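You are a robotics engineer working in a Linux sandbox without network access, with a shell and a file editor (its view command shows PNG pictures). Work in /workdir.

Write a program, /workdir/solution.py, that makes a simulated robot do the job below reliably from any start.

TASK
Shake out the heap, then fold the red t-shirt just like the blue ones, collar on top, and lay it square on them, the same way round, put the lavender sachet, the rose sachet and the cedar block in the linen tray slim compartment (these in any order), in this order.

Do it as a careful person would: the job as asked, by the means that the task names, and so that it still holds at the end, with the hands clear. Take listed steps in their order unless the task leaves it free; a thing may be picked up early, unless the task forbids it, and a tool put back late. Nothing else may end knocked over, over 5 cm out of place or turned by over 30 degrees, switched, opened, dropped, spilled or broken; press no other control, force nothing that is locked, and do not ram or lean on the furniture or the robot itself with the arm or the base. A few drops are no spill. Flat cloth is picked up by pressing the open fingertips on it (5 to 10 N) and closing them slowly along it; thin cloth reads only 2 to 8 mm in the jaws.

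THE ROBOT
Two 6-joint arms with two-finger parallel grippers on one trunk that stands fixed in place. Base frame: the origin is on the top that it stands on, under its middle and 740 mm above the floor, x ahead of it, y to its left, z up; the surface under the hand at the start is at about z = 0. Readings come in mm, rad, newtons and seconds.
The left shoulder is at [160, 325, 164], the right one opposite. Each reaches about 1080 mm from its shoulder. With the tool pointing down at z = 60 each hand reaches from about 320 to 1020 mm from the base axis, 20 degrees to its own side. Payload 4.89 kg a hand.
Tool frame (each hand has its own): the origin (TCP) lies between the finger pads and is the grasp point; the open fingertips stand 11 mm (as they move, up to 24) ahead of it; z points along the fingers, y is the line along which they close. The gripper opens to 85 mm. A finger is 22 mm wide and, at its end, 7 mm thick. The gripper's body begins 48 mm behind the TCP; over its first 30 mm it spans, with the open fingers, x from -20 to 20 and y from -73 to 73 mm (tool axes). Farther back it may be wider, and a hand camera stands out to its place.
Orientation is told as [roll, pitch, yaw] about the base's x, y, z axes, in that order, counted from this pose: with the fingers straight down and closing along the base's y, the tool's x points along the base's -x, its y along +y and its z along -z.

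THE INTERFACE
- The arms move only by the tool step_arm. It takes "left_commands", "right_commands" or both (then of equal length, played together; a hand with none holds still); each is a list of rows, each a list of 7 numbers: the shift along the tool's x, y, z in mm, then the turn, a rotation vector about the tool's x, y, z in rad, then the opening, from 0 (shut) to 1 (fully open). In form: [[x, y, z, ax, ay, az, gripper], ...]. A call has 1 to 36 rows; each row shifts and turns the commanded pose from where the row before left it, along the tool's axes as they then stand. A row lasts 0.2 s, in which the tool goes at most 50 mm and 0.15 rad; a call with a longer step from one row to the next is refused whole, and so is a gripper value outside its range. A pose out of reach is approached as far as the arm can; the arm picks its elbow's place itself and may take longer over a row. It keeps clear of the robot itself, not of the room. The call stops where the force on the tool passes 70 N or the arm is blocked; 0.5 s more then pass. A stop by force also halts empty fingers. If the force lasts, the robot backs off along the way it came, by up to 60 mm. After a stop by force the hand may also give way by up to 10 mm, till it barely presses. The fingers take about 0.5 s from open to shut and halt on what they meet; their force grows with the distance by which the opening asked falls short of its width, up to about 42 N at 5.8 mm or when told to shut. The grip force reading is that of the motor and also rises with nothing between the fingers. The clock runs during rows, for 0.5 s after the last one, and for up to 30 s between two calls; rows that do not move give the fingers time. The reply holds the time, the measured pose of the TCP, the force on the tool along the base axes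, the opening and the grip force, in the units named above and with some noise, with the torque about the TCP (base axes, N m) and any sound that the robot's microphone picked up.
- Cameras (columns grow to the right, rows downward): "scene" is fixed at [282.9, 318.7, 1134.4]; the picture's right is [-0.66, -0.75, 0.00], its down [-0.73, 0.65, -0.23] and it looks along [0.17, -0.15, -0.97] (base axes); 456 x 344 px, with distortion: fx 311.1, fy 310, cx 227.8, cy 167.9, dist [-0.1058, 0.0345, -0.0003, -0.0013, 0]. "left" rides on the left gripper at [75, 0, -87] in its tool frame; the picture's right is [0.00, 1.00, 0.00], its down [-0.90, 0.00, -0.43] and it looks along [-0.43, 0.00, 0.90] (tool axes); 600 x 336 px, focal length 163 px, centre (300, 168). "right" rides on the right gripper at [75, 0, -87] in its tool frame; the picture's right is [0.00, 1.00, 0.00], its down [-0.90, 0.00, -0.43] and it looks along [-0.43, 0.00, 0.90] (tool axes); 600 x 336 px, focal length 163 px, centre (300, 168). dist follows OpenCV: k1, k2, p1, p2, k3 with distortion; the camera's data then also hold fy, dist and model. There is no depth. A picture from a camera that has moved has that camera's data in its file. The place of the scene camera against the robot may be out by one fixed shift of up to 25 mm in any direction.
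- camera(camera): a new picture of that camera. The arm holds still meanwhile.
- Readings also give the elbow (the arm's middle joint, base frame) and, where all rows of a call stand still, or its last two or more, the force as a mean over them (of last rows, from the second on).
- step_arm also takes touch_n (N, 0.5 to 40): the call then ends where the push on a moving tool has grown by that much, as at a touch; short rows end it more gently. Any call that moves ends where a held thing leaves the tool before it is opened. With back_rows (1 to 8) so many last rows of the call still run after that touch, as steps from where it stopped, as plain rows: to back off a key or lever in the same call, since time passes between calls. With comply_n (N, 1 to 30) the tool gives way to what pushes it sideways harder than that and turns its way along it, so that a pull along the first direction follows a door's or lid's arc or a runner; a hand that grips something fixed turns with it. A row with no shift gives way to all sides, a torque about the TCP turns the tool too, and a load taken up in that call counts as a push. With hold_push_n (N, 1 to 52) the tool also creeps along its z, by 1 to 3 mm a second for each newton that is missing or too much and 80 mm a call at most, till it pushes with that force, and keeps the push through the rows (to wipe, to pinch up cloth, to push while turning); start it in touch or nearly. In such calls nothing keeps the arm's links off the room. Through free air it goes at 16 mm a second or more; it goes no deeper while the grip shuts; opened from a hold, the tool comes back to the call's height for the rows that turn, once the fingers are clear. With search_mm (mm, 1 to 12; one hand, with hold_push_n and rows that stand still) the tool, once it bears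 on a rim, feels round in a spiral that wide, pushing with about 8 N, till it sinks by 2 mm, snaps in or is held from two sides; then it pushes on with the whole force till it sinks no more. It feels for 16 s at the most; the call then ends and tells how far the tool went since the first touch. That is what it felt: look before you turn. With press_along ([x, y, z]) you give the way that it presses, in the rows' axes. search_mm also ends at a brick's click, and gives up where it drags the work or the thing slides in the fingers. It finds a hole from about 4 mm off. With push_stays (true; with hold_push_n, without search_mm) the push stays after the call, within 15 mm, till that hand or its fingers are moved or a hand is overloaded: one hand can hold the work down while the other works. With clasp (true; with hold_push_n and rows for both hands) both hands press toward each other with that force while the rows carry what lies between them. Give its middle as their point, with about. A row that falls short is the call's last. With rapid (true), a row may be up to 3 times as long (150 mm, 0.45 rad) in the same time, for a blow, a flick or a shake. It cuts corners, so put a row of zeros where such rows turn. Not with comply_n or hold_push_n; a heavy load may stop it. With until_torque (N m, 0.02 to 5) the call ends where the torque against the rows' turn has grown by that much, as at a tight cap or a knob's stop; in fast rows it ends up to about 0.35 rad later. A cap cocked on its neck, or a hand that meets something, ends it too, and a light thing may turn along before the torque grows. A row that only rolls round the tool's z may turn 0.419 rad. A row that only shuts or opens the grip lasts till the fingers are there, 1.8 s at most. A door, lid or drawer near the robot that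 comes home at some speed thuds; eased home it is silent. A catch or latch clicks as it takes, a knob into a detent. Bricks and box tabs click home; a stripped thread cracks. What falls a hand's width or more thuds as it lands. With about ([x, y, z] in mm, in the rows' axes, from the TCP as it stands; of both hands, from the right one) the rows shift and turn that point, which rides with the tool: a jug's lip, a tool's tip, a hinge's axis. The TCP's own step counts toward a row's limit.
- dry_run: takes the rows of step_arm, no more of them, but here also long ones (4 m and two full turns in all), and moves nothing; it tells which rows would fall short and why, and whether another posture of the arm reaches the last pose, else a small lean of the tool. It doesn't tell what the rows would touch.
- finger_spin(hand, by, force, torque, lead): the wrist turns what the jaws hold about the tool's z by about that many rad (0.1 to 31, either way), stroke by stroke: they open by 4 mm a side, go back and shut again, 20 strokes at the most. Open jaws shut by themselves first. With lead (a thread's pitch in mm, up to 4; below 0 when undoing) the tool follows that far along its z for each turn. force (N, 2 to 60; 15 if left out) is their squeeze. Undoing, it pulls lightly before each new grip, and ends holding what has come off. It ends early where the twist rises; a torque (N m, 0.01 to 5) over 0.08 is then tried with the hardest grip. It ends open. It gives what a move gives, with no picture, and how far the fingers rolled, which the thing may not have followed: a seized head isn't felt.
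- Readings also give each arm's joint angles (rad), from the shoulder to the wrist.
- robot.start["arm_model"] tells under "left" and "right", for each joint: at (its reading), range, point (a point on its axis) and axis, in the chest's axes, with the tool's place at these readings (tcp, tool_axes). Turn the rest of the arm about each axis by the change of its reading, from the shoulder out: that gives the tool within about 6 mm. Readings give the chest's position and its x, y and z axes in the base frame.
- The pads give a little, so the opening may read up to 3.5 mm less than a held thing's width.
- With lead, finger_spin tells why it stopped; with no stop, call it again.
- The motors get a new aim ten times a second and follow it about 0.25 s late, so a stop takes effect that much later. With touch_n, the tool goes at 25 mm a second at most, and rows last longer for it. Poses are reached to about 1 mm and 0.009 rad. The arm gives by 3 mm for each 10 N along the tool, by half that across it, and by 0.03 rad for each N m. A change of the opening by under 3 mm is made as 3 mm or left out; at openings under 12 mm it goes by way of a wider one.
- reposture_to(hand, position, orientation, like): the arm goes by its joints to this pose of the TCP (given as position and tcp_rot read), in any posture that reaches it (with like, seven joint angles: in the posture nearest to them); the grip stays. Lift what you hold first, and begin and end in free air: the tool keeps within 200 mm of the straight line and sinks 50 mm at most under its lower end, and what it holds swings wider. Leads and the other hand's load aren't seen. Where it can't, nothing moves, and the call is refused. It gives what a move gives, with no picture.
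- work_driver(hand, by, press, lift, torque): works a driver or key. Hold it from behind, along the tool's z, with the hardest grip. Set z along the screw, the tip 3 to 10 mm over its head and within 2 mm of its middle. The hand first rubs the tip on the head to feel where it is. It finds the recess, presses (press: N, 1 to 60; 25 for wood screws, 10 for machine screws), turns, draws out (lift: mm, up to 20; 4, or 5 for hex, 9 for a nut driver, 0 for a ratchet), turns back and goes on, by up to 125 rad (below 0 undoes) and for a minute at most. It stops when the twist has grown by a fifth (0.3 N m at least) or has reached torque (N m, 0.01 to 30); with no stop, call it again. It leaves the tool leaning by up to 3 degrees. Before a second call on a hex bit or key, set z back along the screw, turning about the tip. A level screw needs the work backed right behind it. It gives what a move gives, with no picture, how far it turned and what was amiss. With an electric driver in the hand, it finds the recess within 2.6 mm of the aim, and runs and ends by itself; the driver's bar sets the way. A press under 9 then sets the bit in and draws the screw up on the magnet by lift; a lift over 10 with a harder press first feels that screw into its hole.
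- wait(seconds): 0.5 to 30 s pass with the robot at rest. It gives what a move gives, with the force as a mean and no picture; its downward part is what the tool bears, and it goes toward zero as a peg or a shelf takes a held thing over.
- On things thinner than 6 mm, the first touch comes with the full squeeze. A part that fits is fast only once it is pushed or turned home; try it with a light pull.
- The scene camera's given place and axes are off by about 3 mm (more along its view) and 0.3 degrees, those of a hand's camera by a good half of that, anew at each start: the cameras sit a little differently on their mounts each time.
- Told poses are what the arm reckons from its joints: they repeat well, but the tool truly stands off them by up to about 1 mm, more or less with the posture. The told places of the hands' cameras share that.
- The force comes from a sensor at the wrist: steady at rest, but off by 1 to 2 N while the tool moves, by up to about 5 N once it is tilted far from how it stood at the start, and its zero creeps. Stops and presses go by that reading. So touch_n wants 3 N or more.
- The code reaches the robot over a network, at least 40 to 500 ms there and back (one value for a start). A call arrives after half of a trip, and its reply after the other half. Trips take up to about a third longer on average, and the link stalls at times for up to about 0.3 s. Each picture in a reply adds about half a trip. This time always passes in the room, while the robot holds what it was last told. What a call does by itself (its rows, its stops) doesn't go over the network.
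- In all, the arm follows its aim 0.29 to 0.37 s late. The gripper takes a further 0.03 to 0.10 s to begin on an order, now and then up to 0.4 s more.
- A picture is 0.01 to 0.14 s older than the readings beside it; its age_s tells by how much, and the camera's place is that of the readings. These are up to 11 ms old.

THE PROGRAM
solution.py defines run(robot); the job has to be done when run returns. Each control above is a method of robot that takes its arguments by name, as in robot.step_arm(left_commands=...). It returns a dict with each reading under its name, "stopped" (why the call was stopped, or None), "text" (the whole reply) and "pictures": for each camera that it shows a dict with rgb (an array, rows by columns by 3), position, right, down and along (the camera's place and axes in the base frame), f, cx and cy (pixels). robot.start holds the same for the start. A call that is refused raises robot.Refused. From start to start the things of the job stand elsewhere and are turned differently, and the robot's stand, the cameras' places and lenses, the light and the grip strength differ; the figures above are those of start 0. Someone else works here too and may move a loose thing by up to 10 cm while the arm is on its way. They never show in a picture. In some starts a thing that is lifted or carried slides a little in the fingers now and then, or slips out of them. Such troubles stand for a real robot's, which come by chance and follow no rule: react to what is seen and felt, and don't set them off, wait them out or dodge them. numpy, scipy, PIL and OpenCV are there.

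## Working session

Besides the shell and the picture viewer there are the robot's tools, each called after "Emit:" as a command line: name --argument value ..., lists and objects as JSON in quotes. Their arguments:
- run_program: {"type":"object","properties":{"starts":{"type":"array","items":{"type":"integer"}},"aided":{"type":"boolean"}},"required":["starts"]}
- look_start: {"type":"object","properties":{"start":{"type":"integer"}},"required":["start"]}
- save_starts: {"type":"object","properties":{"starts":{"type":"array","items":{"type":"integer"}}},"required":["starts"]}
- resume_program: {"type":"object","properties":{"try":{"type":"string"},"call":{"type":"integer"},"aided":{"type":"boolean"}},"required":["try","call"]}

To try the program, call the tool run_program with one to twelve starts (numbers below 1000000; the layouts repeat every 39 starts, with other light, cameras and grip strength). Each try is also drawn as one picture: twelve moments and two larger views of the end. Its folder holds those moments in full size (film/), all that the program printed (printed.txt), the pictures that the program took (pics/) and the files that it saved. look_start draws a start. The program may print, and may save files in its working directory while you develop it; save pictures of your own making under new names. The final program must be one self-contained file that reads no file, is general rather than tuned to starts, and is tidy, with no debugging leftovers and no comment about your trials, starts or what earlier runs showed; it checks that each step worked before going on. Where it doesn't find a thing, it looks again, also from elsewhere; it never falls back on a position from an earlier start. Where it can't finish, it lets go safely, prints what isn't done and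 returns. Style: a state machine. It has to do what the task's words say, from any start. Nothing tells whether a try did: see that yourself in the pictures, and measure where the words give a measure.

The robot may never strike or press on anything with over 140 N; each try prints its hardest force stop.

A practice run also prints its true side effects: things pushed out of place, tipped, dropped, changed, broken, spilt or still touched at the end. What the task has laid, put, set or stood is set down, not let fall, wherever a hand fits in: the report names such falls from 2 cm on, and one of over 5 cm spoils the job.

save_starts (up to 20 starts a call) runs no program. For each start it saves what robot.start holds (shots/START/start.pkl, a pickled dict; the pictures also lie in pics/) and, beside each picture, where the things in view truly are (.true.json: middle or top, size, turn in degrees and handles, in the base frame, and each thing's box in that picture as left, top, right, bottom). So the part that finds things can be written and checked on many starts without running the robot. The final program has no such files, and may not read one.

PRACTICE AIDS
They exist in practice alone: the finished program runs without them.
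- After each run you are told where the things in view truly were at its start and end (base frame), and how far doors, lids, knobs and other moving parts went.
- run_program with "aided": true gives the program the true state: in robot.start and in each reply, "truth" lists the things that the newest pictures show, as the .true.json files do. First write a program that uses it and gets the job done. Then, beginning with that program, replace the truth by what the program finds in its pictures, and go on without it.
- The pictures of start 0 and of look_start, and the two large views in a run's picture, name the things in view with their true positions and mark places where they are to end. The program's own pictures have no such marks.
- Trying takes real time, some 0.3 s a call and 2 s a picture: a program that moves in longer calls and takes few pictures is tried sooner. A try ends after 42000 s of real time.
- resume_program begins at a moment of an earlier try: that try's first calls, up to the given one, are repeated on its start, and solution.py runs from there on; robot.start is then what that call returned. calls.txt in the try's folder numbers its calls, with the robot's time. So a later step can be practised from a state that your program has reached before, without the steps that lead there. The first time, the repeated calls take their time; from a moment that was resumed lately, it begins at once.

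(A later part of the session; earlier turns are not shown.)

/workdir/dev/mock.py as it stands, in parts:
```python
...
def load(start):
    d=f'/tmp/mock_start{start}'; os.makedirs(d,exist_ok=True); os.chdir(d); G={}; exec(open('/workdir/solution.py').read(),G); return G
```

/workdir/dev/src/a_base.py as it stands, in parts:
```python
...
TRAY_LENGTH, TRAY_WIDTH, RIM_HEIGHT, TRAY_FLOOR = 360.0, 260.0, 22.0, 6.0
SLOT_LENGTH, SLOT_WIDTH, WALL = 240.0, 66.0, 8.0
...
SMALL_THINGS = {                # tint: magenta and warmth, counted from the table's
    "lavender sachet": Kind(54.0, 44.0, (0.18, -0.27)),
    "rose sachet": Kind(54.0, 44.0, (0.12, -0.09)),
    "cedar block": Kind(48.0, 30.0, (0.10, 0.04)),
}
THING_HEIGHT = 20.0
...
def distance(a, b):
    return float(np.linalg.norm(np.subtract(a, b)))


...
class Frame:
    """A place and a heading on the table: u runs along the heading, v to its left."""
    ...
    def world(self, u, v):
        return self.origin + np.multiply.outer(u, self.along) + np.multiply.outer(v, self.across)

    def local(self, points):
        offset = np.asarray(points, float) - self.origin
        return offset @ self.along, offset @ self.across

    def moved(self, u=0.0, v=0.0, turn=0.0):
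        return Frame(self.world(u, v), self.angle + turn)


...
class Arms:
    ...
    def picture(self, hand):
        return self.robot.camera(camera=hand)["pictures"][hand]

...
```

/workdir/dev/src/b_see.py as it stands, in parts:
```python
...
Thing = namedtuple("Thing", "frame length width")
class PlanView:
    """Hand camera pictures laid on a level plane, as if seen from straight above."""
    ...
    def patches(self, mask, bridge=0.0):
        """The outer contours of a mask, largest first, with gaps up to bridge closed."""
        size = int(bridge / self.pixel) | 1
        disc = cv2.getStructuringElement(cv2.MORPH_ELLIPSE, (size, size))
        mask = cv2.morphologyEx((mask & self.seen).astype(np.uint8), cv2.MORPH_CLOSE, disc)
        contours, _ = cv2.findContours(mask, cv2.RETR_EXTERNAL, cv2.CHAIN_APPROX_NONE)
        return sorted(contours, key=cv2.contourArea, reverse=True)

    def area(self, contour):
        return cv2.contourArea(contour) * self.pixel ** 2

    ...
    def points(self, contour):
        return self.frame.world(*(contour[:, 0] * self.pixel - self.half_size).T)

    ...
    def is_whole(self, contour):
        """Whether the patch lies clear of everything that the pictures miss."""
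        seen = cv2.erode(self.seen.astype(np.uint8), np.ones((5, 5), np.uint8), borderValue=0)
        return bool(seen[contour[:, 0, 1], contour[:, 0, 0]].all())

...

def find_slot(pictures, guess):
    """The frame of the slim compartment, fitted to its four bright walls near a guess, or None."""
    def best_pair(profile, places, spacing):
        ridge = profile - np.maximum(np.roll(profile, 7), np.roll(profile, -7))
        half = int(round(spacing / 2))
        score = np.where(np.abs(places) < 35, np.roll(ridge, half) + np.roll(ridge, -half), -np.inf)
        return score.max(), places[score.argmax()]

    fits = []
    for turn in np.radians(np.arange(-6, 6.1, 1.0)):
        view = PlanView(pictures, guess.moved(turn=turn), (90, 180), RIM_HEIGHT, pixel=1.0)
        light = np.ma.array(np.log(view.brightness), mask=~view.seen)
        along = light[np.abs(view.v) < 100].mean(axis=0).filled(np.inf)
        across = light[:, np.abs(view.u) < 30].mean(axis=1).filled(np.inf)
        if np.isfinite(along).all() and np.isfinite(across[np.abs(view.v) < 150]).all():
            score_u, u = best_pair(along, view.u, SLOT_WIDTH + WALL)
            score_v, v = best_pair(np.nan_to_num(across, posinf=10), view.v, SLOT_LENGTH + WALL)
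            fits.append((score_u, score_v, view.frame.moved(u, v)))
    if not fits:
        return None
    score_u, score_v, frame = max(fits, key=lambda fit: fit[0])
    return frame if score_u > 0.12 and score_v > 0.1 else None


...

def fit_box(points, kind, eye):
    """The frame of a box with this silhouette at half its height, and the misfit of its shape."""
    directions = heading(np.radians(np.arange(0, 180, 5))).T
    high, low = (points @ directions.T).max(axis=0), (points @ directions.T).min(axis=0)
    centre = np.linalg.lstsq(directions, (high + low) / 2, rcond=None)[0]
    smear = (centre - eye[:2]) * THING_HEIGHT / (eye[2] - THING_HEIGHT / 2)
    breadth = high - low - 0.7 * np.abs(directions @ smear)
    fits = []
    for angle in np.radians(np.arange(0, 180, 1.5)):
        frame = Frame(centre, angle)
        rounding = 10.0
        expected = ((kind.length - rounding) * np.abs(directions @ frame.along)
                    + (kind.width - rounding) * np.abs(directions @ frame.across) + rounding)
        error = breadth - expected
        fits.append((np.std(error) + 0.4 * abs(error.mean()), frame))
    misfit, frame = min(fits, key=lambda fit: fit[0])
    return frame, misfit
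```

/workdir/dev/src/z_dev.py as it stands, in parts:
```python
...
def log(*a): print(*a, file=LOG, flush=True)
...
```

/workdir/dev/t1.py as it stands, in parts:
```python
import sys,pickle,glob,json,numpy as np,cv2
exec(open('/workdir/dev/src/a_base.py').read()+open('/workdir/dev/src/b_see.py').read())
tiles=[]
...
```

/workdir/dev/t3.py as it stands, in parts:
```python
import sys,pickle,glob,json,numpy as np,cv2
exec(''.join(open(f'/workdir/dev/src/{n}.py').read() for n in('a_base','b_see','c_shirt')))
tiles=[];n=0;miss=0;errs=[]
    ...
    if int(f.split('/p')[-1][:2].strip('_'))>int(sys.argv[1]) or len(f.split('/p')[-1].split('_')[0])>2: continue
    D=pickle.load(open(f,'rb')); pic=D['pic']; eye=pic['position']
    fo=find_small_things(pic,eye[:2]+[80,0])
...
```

View /workdir/dev/v.png

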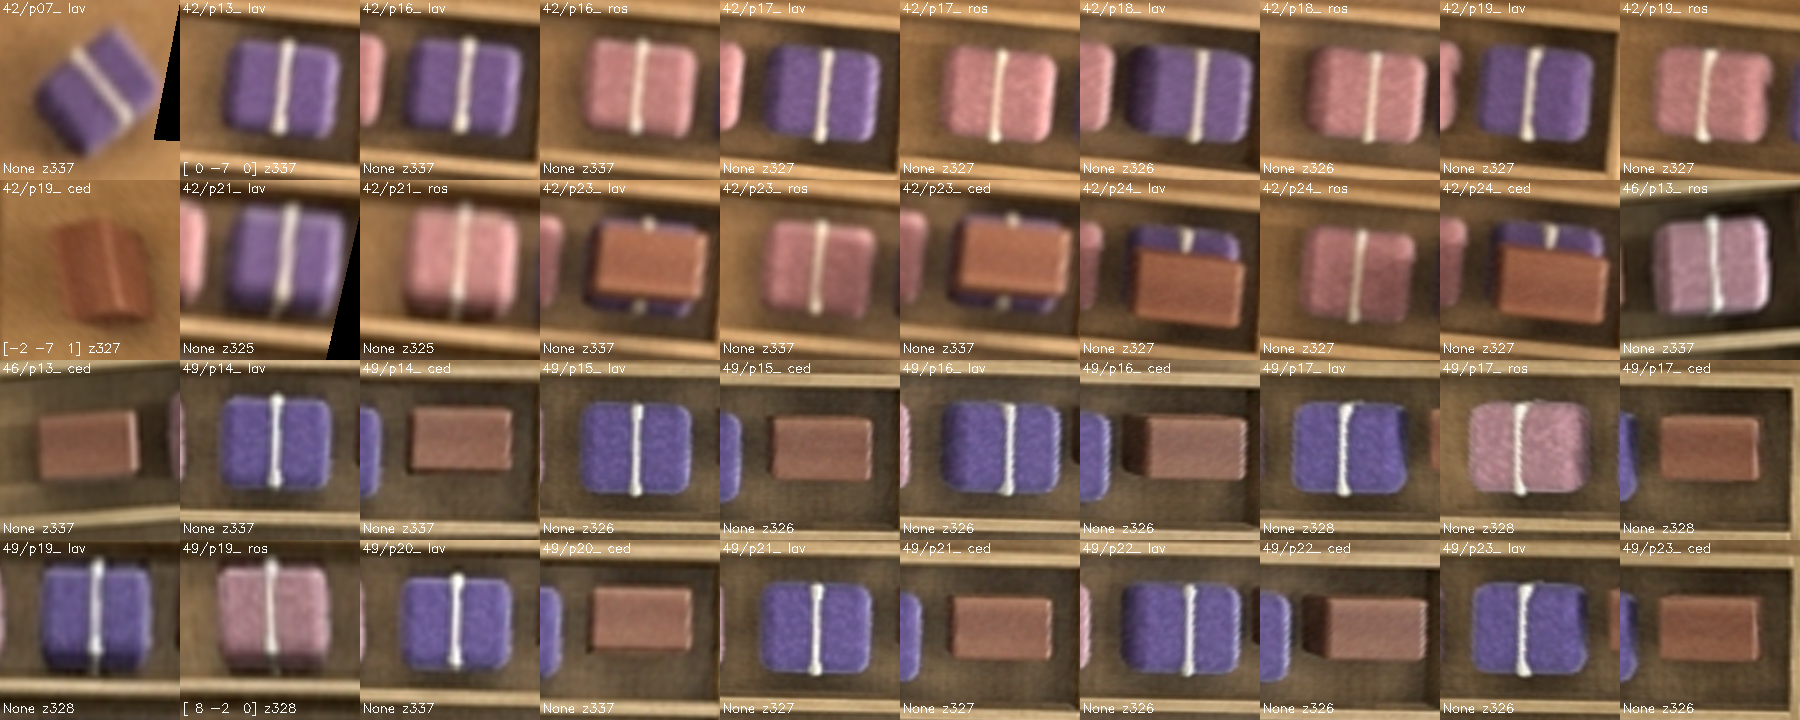

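```bash
cd /workdir && grep -v "^       " runs/010_start60/log.txt | sed -n 26,110p | cut -c1-150; grep -h "out of reach" runs/010_*/log.txt | sed 's/.*\(left\|right\) hand out/\1/' | cut -c1-200 | sort | uniq -c | head -20; grep -n "out of reach" runs/010_*/log.txt | cut -c1-120
```

```text
   pic 7 left lav[733,317,10]y-125t0 ros[757,453,10]y-164t0 ced[641,465,10]y101t0
  t34.7 R123 n3  l[729,237,230] F[0,-1,1] w85.2 g0.1  stops so far: 1
   pic 8 left lav[733,317,10]y-125t0 ros[757,453,10]y-164t0 ced[641,465,10]y101t0
  t37.8 R132 n4  l[734,318,70] F[0,-1,0] w85.2 g0.1  stops so far: 1
   pic 9 left lav[733,317,10]y-125t0 ros[757,453,10]y-164t0 ced[641,465,10]y101t0
  t40.0 R140 n1  l[734,319,34] F[0,-1,1] w72.3 g0.0  stops so far: 1
  t42.1 R146 n1 touch_n l[735,318,4] F[0,0,1] w72.3 g0.1  stops so far: 1
  t43.8 R153 n1  l[735,319,0] F[0,0,4] w54.0 g42.3  stops so far: 1
  t45.9 R162 n6  l[592,175,35] F[0,0,1] w54.0 g42.6  stops so far: 1
  t48.3 R172 n1 touch_n l[591,177,6] F[0,0,1] w54.0 g41.5 NOTOK stops so far: 1 stopped in row 1 (left hand): the force on the tool changed by as much
  t49.6 R178 n1  l[591,177,8] F[0,-1,1] w62.7 g0.3  stops so far: 1
  t50.9 R182 n2  l[591,176,58] F[0,-1,0] w62.7 g0.0  stops so far: 1
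== stow
  t52.0 R185 n1  r[450,-250,321] F[0,0,0] w85.2 g0.1  stops so far: 1
  t53.9 R192 n5  l[601,251,241] F[0,-1,0] w85.2 g0.0  stops so far: 1
   pic 10 left lav[591,175,16]y-97t0 ros[757,453,10]y-164t0 ced[641,465,10]y101t0
  t56.1 R199 n3  l[729,236,229] F[-1,0,1] w85.2 g0.0  stops so far: 1
   pic 11 left lav[591,175,16]y-97t0 ros[757,453,10]y-164t0 ced[641,465,10]y101t0
  t58.9 R209 n7  l[641,468,70] F[0,-1,0] w85.2 g0.1  stops so far: 1
   pic 12 left lav[591,175,16]y-97t0 ros[757,453,10]y-164t0 ced[641,465,10]y101t0
  t61.2 R215 n1  l[643,466,34] F[0,0,1] w66.0 g0.2  stops so far: 1
  t63.3 R222 n1 touch_n l[643,467,4] F[0,0,0] w66.0 g0.0  stops so far: 1
  t65.0 R228 n1  l[642,468,1] F[0,0,3] w48.0 g42.0  stops so far: 1
  t67.3 R237 n7  l[599,243,36] F[0,0,0] w48.0 g42.2  stops so far: 1
  t69.7 R248 n1 touch_n l[599,244,7] F[0,0,2] w48.0 g42.1 NOTOK stops so far: 1 stopped in row 1 (left hand): the force on the tool changed by as much
  t71.0 R253 n1  l[599,244,8] F[0,0,1] w56.7 g0.0  stops so far: 1
  t72.3 R257 n2  l[599,245,58] F[0,-1,1] w56.7 g0.1  stops so far: 1
== stow
  t73.4 R261 n1  r[450,-250,320] F[0,0,0] w85.2 g0.1  stops so far: 1
  t75.2 R266 n4  l[600,252,240] F[-1,0,1] w85.2 g0.0  stops so far: 1
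   pic 13 left lav[590,174,16]y-97t0 ros[757,453,10]y-164t0 ced[597,243,16]y84t0
  t78.3 R276 n3  l[729,237,230] F[0,0,1] w85.2 g0.0  stops so far: 1
   pic 14 left lav[590,174,16]y-97t0 ros[757,453,10]y-164t0 ced[597,243,16]y84t0
  t82.6 R289 n10  l[759,455,70] F[0,-1,1] w85.2 g0.0  stops so far: 1
   pic 15 left lav[590,174,16]y-97t0 ros[757,453,10]y-164t0 ced[597,243,16]y84t0
  t84.3 R294 n1  l[757,454,34] F[0,-1,1] w72.3 g0.1  stops so far: 1
  t86.4 R301 n1 touch_n l[758,454,4] F[0,-1,1] w72.3 g0.1  stops so far: 1
  t88.1 R308 n1  l[758,455,0] F[-1,0,3] w54.3 g42.4  stops so far: 1
  t91.2 R322 n11  l[607,315,36] F[0,0,1] w54.3 g42.1  stops so far: 1
  t93.6 R336 n1 touch_n l[607,316,6] F[-1,-2,2] w54.3 g42.1 NOTOK stops so far: 1 stopped in row 1 (left hand): the force on the tool changed by as mu
  t94.9 R341 n1  l[607,316,8] F[0,-1,0] w63.9 g0.2  stops so far: 1
  t96.2 R345 n2  l[607,316,58] F[0,-1,0] w63.9 g0.0  stops so far: 1
== stow
  t97.3 R348 n1  r[450,-250,320] F[0,0,0] w85.2 g0.1  stops so far: 1
  t99.2 R355 n5  l[599,251,241] F[0,-1,1] w84.9 g0.0  stops so far: 1
   pic 16 left lav[590,174,16]y-97t0 ros[607,315,16]y-95t0 ced[597,243,16]y84t0
  t103.2 R368 n12  l[591,172,70] F[0,-1,2] w84.9 g0.1  stops so far: 1
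   pic 17 left lav[590,174,16]y-97t0 ros[607,315,16]y-95t0 ced[597,243,16]y84t0
!! setback the lavender sachet is not where it was
  t104.8 R374 n1  l[591,172,71] F[0,-1,2] w84.9 g0.1 r[450,-250,320] F[0,0,0] w85.2 g0.1  stops so far: 1
  t106.2 R377 n2  l[591,172,130] F[0,-1,1] w84.9 g0.0 r[450,-250,320] F[0,0,0] w85.2 g0.0  stops so far: 1
== stow
  t107.4 R381 n1  r[450,-250,320] F[0,0,0] w85.2 g0.0  stops so far: 1
  t110.6 R390 n12  l[603,276,240] F[0,-1,1] w84.9 g0.1  stops so far: 1
   pic 18 left lav[590,174,16]y-97t0 ros[607,315,16]y-95t0 ced[597,243,16]y84t0
  t114.6 R404 n12  l[592,172,69] F[0,0,1] w84.9 g0.1  stops so far: 1
   pic 19 left lav[590,174,16]y-97t0 ros[607,315,16]y-95t0 ced[597,243,16]y84t0
!! setback the lavender sachet is not where it was
  t116.1 R410 n1  l[592,172,69] F[-1,0,1] w84.9 g0.2 r[450,-250,320] F[0,0,0] w85.2 g0.1  stops so far: 1
  t117.4 R414 n2  l[592,172,131] F[0,0,1] w84.9 g0.0 r[450,-250,319] F[0,0,0] w85.2 g0.0  stops so far: 1
== stow
  t118.5 R417 n1  r[450,-250,321] F[0,0,-1] w85.2 g0.0  stops so far: 1
  t121.7 R427 n12  l[606,297,239] F[0,-1,1] w84.9 g0.0  stops so far: 1
   pic 20 left lav[590,174,16]y-97t0 ros[607,315,16]y-95t0 ced[597,243,16]y84t0
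  t125.8 R440 n12  l[592,170,70] F[-1,0,1] w84.9 g0.1  stops so far: 1
   pic 21 left lav[590,174,16]y-97t0 ros[607,315,16]y-95t0 ced[597,243,16]y84t0
!! setback the lavender sachet is not where it was
  t127.4 R446 n1  l[592,171,70] F[-1,-1,1] w84.9 g0.0 r[450,-250,321] F[0,0,0] w85.2 g0.0  stops so far: 1
  t128.7 R450 n2  l[592,171,130] F[-1,0,0] w84.9 g0.1 r[450,-250,321] F[0,0,0] w85.2 g0.1  stops so far: 1
== stow
  t129.8 R452 n1  r[450,-250,321] F[0,0,0] w85.2 g0.1  stops so far: 1
  t133.1 R460 n12  l[606,297,241] F[0,0,1] w84.9 g0.0  stops so far: 1
   pic 22 left lav[590,174,16]y-97t0 ros[607,315,16]y-95t0 ced[597,243,16]y84t0
  t137.1 R471 n12  l[592,171,69] F[0,0,2] w84.9 g0.1  stops so far: 1
   pic 23 left lav[590,174,16]y-97t0 ros[607,315,16]y-95t0 ced[597,243,16]y84t0
  t139.4 R478 n1  l[590,171,35] F[0,0,1] w62.1 g0.1  stops so far: 1
  t141.2 R484 n1 touch_n l[591,170,22] F[0,-1,2] w62.1 g0.1 NOTOK stops so far: 1 stopped in row 1 (left hand): the force on the tool changed by as mu
!! setback a finger came down on something
  t142.5 R490 n1  l[591,171,25] F[0,-1,1] w71.1 g0.1 r[451,-250,320] F[0,0,0] w85.2 g0.0  stops so far: 1
  t144.0 R494 n3  l[590,171,130] F[0,0,0] w71.1 g0.1 r[451,-250,320] F[0,0,0] w85.2 g0.0  stops so far: 1
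== stow
  t145.1 R497 n1  r[451,-250,320] F[0,0,0] w85.2 g0.1  stops so far: 1
  t148.4 R504 n12  l[607,297,240] F[0,0,1] w83.7 g0.1  stops so far: 1
   pic 24 left lav[590,174,16]y-97t0 ros[607,315,16]y-95t0 ced[597,243,16]y84t0
  t152.5 R515 n12  l[593,172,69] F[0,0,1] w83.7 g0.2  stops so far: 1
      1 left of reach, approached as far as the arm can: row 3 (row 3: the arm would meet the other arm; short by 3.0 mm and 0.0 
      1 left of reach, approached as far as the arm can: row 4 (row 4: the arm would meet the other arm; short by 36.0 mm and 0.0
      1 left of reach, approached as far as the arm can: row 4 (row 4: the arm would meet the other arm; short by 40.0 mm and 0.0
      1 left of reach, approached as far as the arm can: row 5 (row 5: the arm would meet the other arm; short by 15.0 mm and 0.0
      1 left of reach, approached as far as the arm can: row 5 (row 5: the arm would meet the other arm; short by 27.0 mm and 0.0
      1 left of reach, approached as far as the arm can: row 5 (row 5: the arm would meet the other arm; short by 30.0 mm and 0.0
      3 left of reach, approached as far as the arm can: row 5 (row 5: the arm would meet the other arm; short by 33.0 mm and 0.0
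      1 left of reach, approached as far as the arm can: row 5 (row 5: the arm would meet the other arm; short by 35.0 mm and 0.0
      1 left of reach, approached as far as the arm can: row 5 (row 5: the arm would meet the other arm; short by 6.0 mm and 0.0 
      2 right of reach, approached as far as the arm can: row 7 (row 7: joint 3 at its end (1 is at the shoulder); short by 13.0 
      1 right of reach, approached as far as the arm can: row 7 (row 7: joint 3 at its end (1 is at the shoulder); short by 26.0 
      1 right of reach, approached as far as the arm can: row 7 (row 7: joint 3 at its end (1 is at the shoulder); short by 9.0 m
      1 right of reach, approached as far as the arm can: row 8 (row 8: joint 3 at its end (1 is at the shoulder); short by 26.0 
runs/010_start40/log.txt:30:  t21.1 R78 n5  l[503,291,292] F[8,24,-2] w85.1 g2.0  left hand out of reach, approached as 
runs/010_start42/log.txt:28:  t24.2 R95 n8  l[519,610,157] F[0,-1,0] w38.0 g0.1 r[509,478,133] F[0,1,-1] w38.0 g0.0  rig
runs/010_start43/log.txt:28:  t29.1 R99 n8  l[641,446,157] F[-1,0,0] w37.9 g0.0 r[622,316,145] F[0,1,-1] w37.9 g0.0  rig
runs/010_start43/log.txt:30:  t31.4 R106 n5  l[539,357,306] F[-1,1,0] w85.2 g0.1  left hand out of reach, approached as 
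runs/010_start44/log.txt:28:  t23.1 R79 n8  l[607,456,158] F[0,0,0] w38.0 g0.1 r[609,326,145] F[1,0,0] w38.0 g0.1  right
runs/010_start44/log.txt:30:  t24.8 R84 n5  l[553,390,254] F[-1,0,0] w76.5 g0.1  left hand out of reach, approached as f
runs/010_start46/log.txt:30:  t26.1 R93 n5  l[428,189,286] F[0,17,-3] w84.9 g0.0  left hand out of reach, approached as 
runs/010_start49/log.txt:30:  t22.5 R84 n5  l[438,233,256] F[0,0,0] w66.0 g0.1  left hand out of reach, approached as fa
runs/010_start51/log.txt:30:  t22.7 R82 n5  l[457,299,288] F[2,16,-4] w84.7 g0.3  left hand out of reach, approached as 
runs/010_start55/log.txt:30:  t22.6 R83 n5  l[512,289,270] F[0,0,0] w85.2 g0.0 NOTOK left hand out of reach, approached 
runs/010_start57/log.txt:30:  t23.7 R87 n5  l[511,223,288] F[6,14,-3] w84.8 g0.0  left hand out of reach, approached as 
runs/010_start60/log.txt:30:  t24.6 R91 n5  l[453,261,274] F[-1,0,0] w85.2 g0.1 NOTOK left hand out of reach, approached
runs/010_start63/log.txt:28:  t22.6 R85 n8  l[621,448,158] F[1,0,0] w38.1 g0.1 r[652,321,148] F[0,0,0] w38.1 g0.2  right
runs/010_start63/log.txt:30:  t24.1 R90 n5  l[584,373,250] F[-1,-1,-1] w75.6 g0.1  left hand out of reach, approached as
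runs/010_start76/log.txt:28:  t29.2 R98 n8  l[599,522,182] F[0,0,-1] w38.1 g0.0 r[639,396,156] F[0,0,0] w38.1 g0.1  righ
runs/010_start76/log.txt:30:  t31.3 R105 n5  l[549,403,301] F[0,0,-1] w84.7 g0.1  left hand out of reach, approached as 
```

```bash
cd /workdir && python3 - <<'EOF'
p='dev/src/b_see.py'; s=open(p).read()
a=s.index('def find_slot'); b=s.index('def fit_box')
s=s[:a]+'''def find_slot(picture, guess):
    """The frame of the slim compartment, fitted to its four bright walls near a guess, or None."""
    def best_pair(light, places, spacing):
        ridges = light - np.maximum(np.roll(light, 7, axis=1), np.roll(light, -7, axis=1))
        ridge = np.percentile(ridges, 30, axis=0)
        half = int(round(spacing / 2))
        score = np.where(np.abs(places) < 35, np.roll(ridge, half) + np.roll(ridge, -half), -np.inf)
        return score.max(), places[score.argmax()]

    fits = []
    for turn in np.radians(np.arange(-6, 6.1, 1.0)):
        view = PlanView([picture], guess.moved(turn=turn), (90, 180), RIM_HEIGHT, pixel=1.0)
        light = np.log(view.brightness)
        score_u, u = best_pair(light[np.abs(view.v) < 115], view.u, SLOT_WIDTH + WALL)
        score_v, v = best_pair(light[:, np.abs(view.u - u + 10) < 44].T, view.v, SLOT_LENGTH + WALL)
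        fits.append((score_u, score_v, view.frame.moved(u, v)))
    score_u, score_v, frame = max(fits, key=lambda fit: fit[0])
    return frame if score_u > 0.08 and score_v > 0.04 else None


def find_small_things(picture, centre):
    """The sachets and the block that a picture shows round a place, by name."""
    view = PlanView([picture], Frame(centre), (260, 400), THING_HEIGHT / 2, pixel=1.0)
    wood = view.seen & (view.warmth > 0.06) & (np.abs(view.magenta + 0.025) < 0.045)
    if not wood.any():
        return {}
    wood &= view.brightness >= np.median(view.brightness[wood])
    magenta = cv2.GaussianBlur(view.magenta, (0, 0), 1.2) - np.median(view.magenta[wood])
    warmth = view.warmth - np.median(view.warmth[wood])
    tinted = cv2.morphologyEx((magenta > 0.06).astype(np.uint8), cv2.MORPH_OPEN, np.ones((7, 7)))
    masks = {name: np.zeros_like(view.seen) for name in SMALL_THINGS}
    for contour in view.patches(tinted > 0):
        if 200 < view.area(contour) < 5000:
            inside = view.inside(contour)
            tint = np.median(magenta[inside]), np.median(warmth[inside])
            unlike, name = min((distance(kind.tint, tint), name) for name, kind in SMALL_THINGS.items())
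            masks[name] |= inside & (unlike < 0.11)
    found = {}
    for name, kind in SMALL_THINGS.items():
        fits = [fit_box(view.points(contour), kind, picture["position"])
                for contour in view.patches(masks[name], bridge=13)
                if view.area(contour) > 800 and view.is_whole(contour)]
        frame, misfit = min(fits, key=lambda fit: fit[1], default=(None, np.inf))
        if misfit < 7:
            found[name] = Thing(frame, kind.length, kind.width)
    return found


'''+s[b:]
open(p,'w').write(s)
EOF
python3 dev/t3.py 22
cat > dev/t4.py <<'EOF'
import sys,pickle,glob,json,numpy as np,cv2
src=''.join(open(f'/workdir/dev/src/{n}.py').read() for n in('a_base','b_see','c_shirt')).replace("    return frame if score_u >","    SC[:]=score_u,score_v\n    return frame if score_u >")
SC=[0,0];exec(src)
for d in sorted(glob.glob('/workdir/runs/0[01][09]_*')):
    out=[]
    for f in sorted(glob.glob(d+'/p[0-9][0-9]_stow_left.pkl')+glob.glob(d+'/slot_left.pkl'))[:16]:
        D=pickle.load(open(f,'rb')); pic=D['pic']; c=[t for t in D['truth'] if 'slim' in t['name']]
        if not c: continue
        C=Frame(c[0]['top'],np.radians(c[0]['yaw']-90))
        if distance(C.world(-75,0),pic['position'][:2])>30 or pic['position'][2]<300: continue
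        g=find_slot(pic,C.moved(8,-10,.03))
        out.append(str(g and np.round([*C.local(g.origin),np.degrees(g.angle-C.angle)]).astype(int).tolist()).replace(' ','')+'%.2f/%.2f'%tuple(SC))
    print(d[-7:],*out)
EOF
python3 dev/t4.py
```

```text
309 24 [[1.3 2.2 1. ]
 [4.1 6.  2.5]]
start14 [2,0,0]0.41/0.29
start15 [-1,1,0]0.66/0.53
start19 [-2,0,1]0.80/0.68
start20 [-1,-2,0]0.77/0.77
start23 None0.75/-0.02
start24 None0.61/0.02
_start3 [2,1,0]0.72/0.62
start30 [0,0,0]0.57/0.14
start33 [-2,0,0]0.63/0.35
start37 [-3,-3,0]1.03/0.75
_start6 [-1,0,1]0.74/0.66
_start8 [0,-3,0]0.55/0.10
start40 [-2,-2,1]0.53/0.46 [-2,-2,1]0.60/0.52 [-1,-2,1]0.70/0.53 [-2,-2,0]0.89/0.50
start42 [-1,-5,1]0.38/0.40 [-1,-6,0]0.40/0.43 [-1,-5,1]0.44/0.41 [-1,-5,1]0.51/0.43
start43 [0,-2,0]0.54/0.43 [0,-2,0]0.56/0.36 [0,-2,0]0.79/0.46 [0,-2,0]0.97/0.35
start44 [0,0,1]0.57/0.40 [0,0,1]0.66/0.40 [-1,0,1]0.79/0.42 [-1,0,1]1.00/0.40
start46 [-2,0,0]0.70/0.50 [-2,0,0]0.78/0.54 [-1,0,1]0.82/0.31 [-1,1,0]1.01/0.31
start49 [2,-4,0]0.56/0.42 [2,-4,0]0.63/0.45 [2,-4,1]0.78/0.35 [2,-4,0]1.04/0.40 [2,-4,0]1.04/0.45
start51 [-4,-2,0]0.57/0.34 [-4,-3,0]0.59/0.32 [-4,-2,0]0.76/0.31 [-4,-2,0]0.74/0.34 [-4,-2,0]0.80/0.16
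start55 [-1,-3,0]0.52/0.23 [-1,-2,0]0.69/0.30 [-1,-3,0]1.02/0.25 [-1,-2,0]1.24/0.18
start57 [0,-4,0]0.54/0.73 [0,-3,1]0.67/0.69 [0,-3,0]1.14/0.69 [0,-3,0]1.43/0.78
start60 [0,0,1]0.66/0.32 [0,-1,1]0.80/0.32 [0,-1,1]1.05/0.30 [0,0,1]1.32/0.05 [-1,0,0]1.26/0.23
start63 [-1,-6,1]0.77/0.08 [-1,-5,1]0.85/0.06 [-1,-5,1]0.96/0.17 None1.21/-0.01
start76 [-1,0,0]0.96/0.65 [-1,0,1]0.98/0.62 [0,0,1]1.25/0.61 [0,0,0]1.33/0.76
```

View /workdir/dev/v.png

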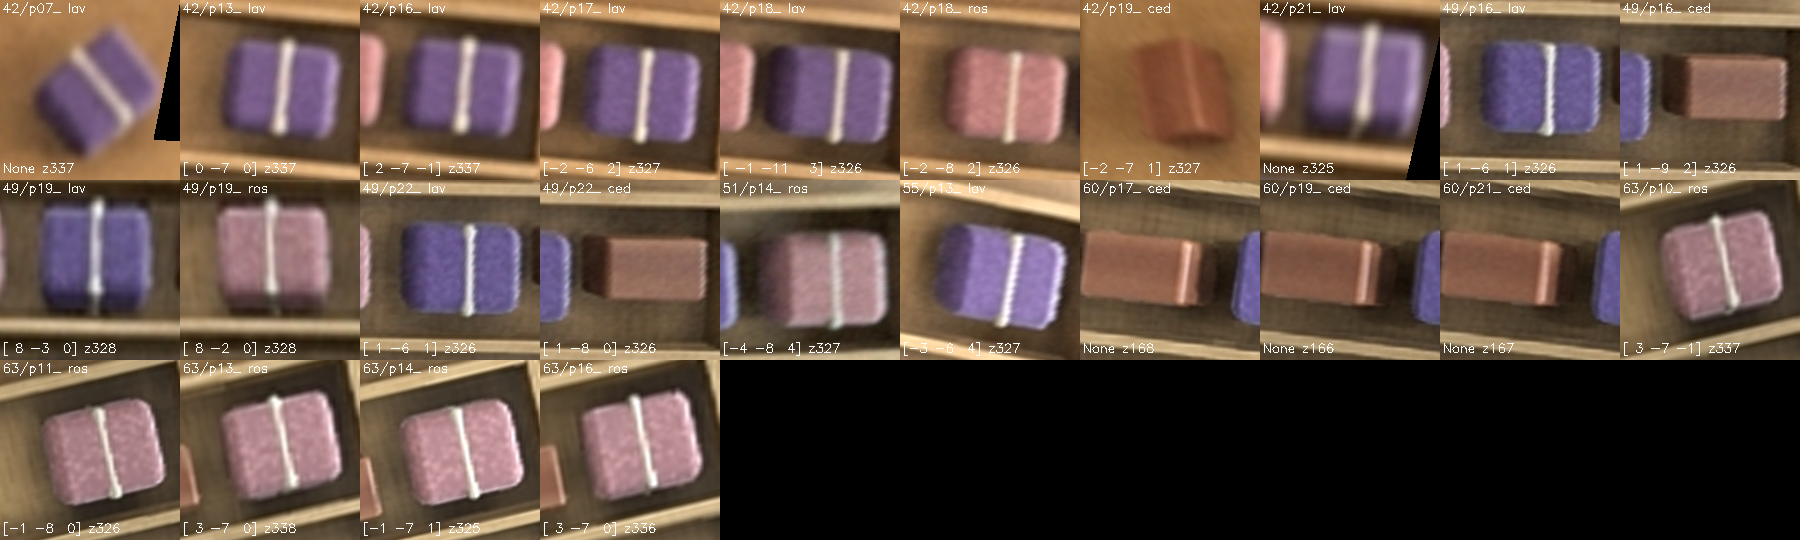

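```bash
cd /workdir && python3 - <<'EOF'
p='dev/src/b_see.py'; s=open(p).read()
s=s.replace("ridges = light - np.maximum(np.roll(light, 7, axis=1), np.roll(light, -7, axis=1))","beside = np.array([np.roll(light, shift, axis=1) for shift in (8, -8)])\n        ridges = light - 0.7 * beside.max(axis=0) - 0.3 * beside.min(axis=0)")
s=s.replace("score_u > 0.08 and score_v > 0.04","score_u > 0.2 and score_v > 0.08")
open(p,'w').write(s)
EOF
python3 dev/t4.py
```

```text
start14 [2,-1,0]0.68/0.50
start15 [0,2,1]0.81/0.68
start19 [-2,0,1]0.94/0.96
start20 [-1,-2,0]0.91/1.25
start23 [-2,0,0]0.90/0.47
start24 [-1,-4,1]0.76/0.38
_start3 [2,1,0]0.95/0.83
start30 [0,0,0]0.85/0.39
start33 [-2,0,0]0.96/0.90
start37 [-3,-3,0]1.19/1.17
_start6 [-1,0,1]0.99/0.96
_start8 [1,-2,0]0.89/0.53
start40 [-1,-2,1]0.75/0.69 [-1,-2,1]0.81/0.78 [-1,-3,1]0.94/0.78 [-1,-2,0]1.10/0.75
start42 [0,-5,1]0.68/0.72 [-1,-6,0]0.70/0.81 [0,-5,1]0.79/0.79 [0,-5,1]0.86/0.80
start43 [0,-3,1]0.83/0.67 [0,-3,0]0.89/0.74 [0,-3,0]1.05/0.81 [0,-2,1]1.20/0.65
start44 [0,0,1]0.79/0.67 [0,0,1]0.89/0.68 [0,0,1]1.04/0.70 [0,0,1]1.19/0.71
start46 [-2,0,0]0.83/1.01 [-2,0,0]0.90/1.09 [-2,1,0]0.93/1.01 [-1,1,1]1.17/0.88
start49 [2,-4,0]0.83/0.66 [2,-4,0]0.88/0.75 [2,-4,1]1.00/0.73 [2,-4,0]1.27/0.74 [2,-4,0]1.25/0.75
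start51 [-4,-3,0]0.72/0.84 [-4,-3,0]0.74/0.85 [-4,-2,0]0.92/0.86 [-4,-2,0]0.90/0.88 [-4,-2,0]0.99/0.76
start55 [0,-2,0]0.84/0.77 [-1,-2,0]1.04/0.87 [-1,-3,0]1.33/0.84 [-1,-2,0]1.47/0.79
start57 [0,-4,0]0.89/1.22 [0,-3,1]1.11/1.20 [0,-4,0]1.50/1.25 [0,-3,0]1.69/1.32
start60 [0,1,0]0.90/0.90 [0,1,1]1.15/0.94 [0,1,1]1.32/0.95 [0,1,1]1.56/0.80 [0,1,1]1.48/0.94
start63 [-1,-7,1]0.95/0.44 [-1,-5,1]1.02/0.50 [-1,-6,1]1.10/0.54 [-1,-5,0]1.37/0.49
start76 [-1,0,0]1.08/1.04 [0,0,1]1.17/1.08 [0,-1,0]1.47/1.19 [0,0,0]1.56/1.17
```

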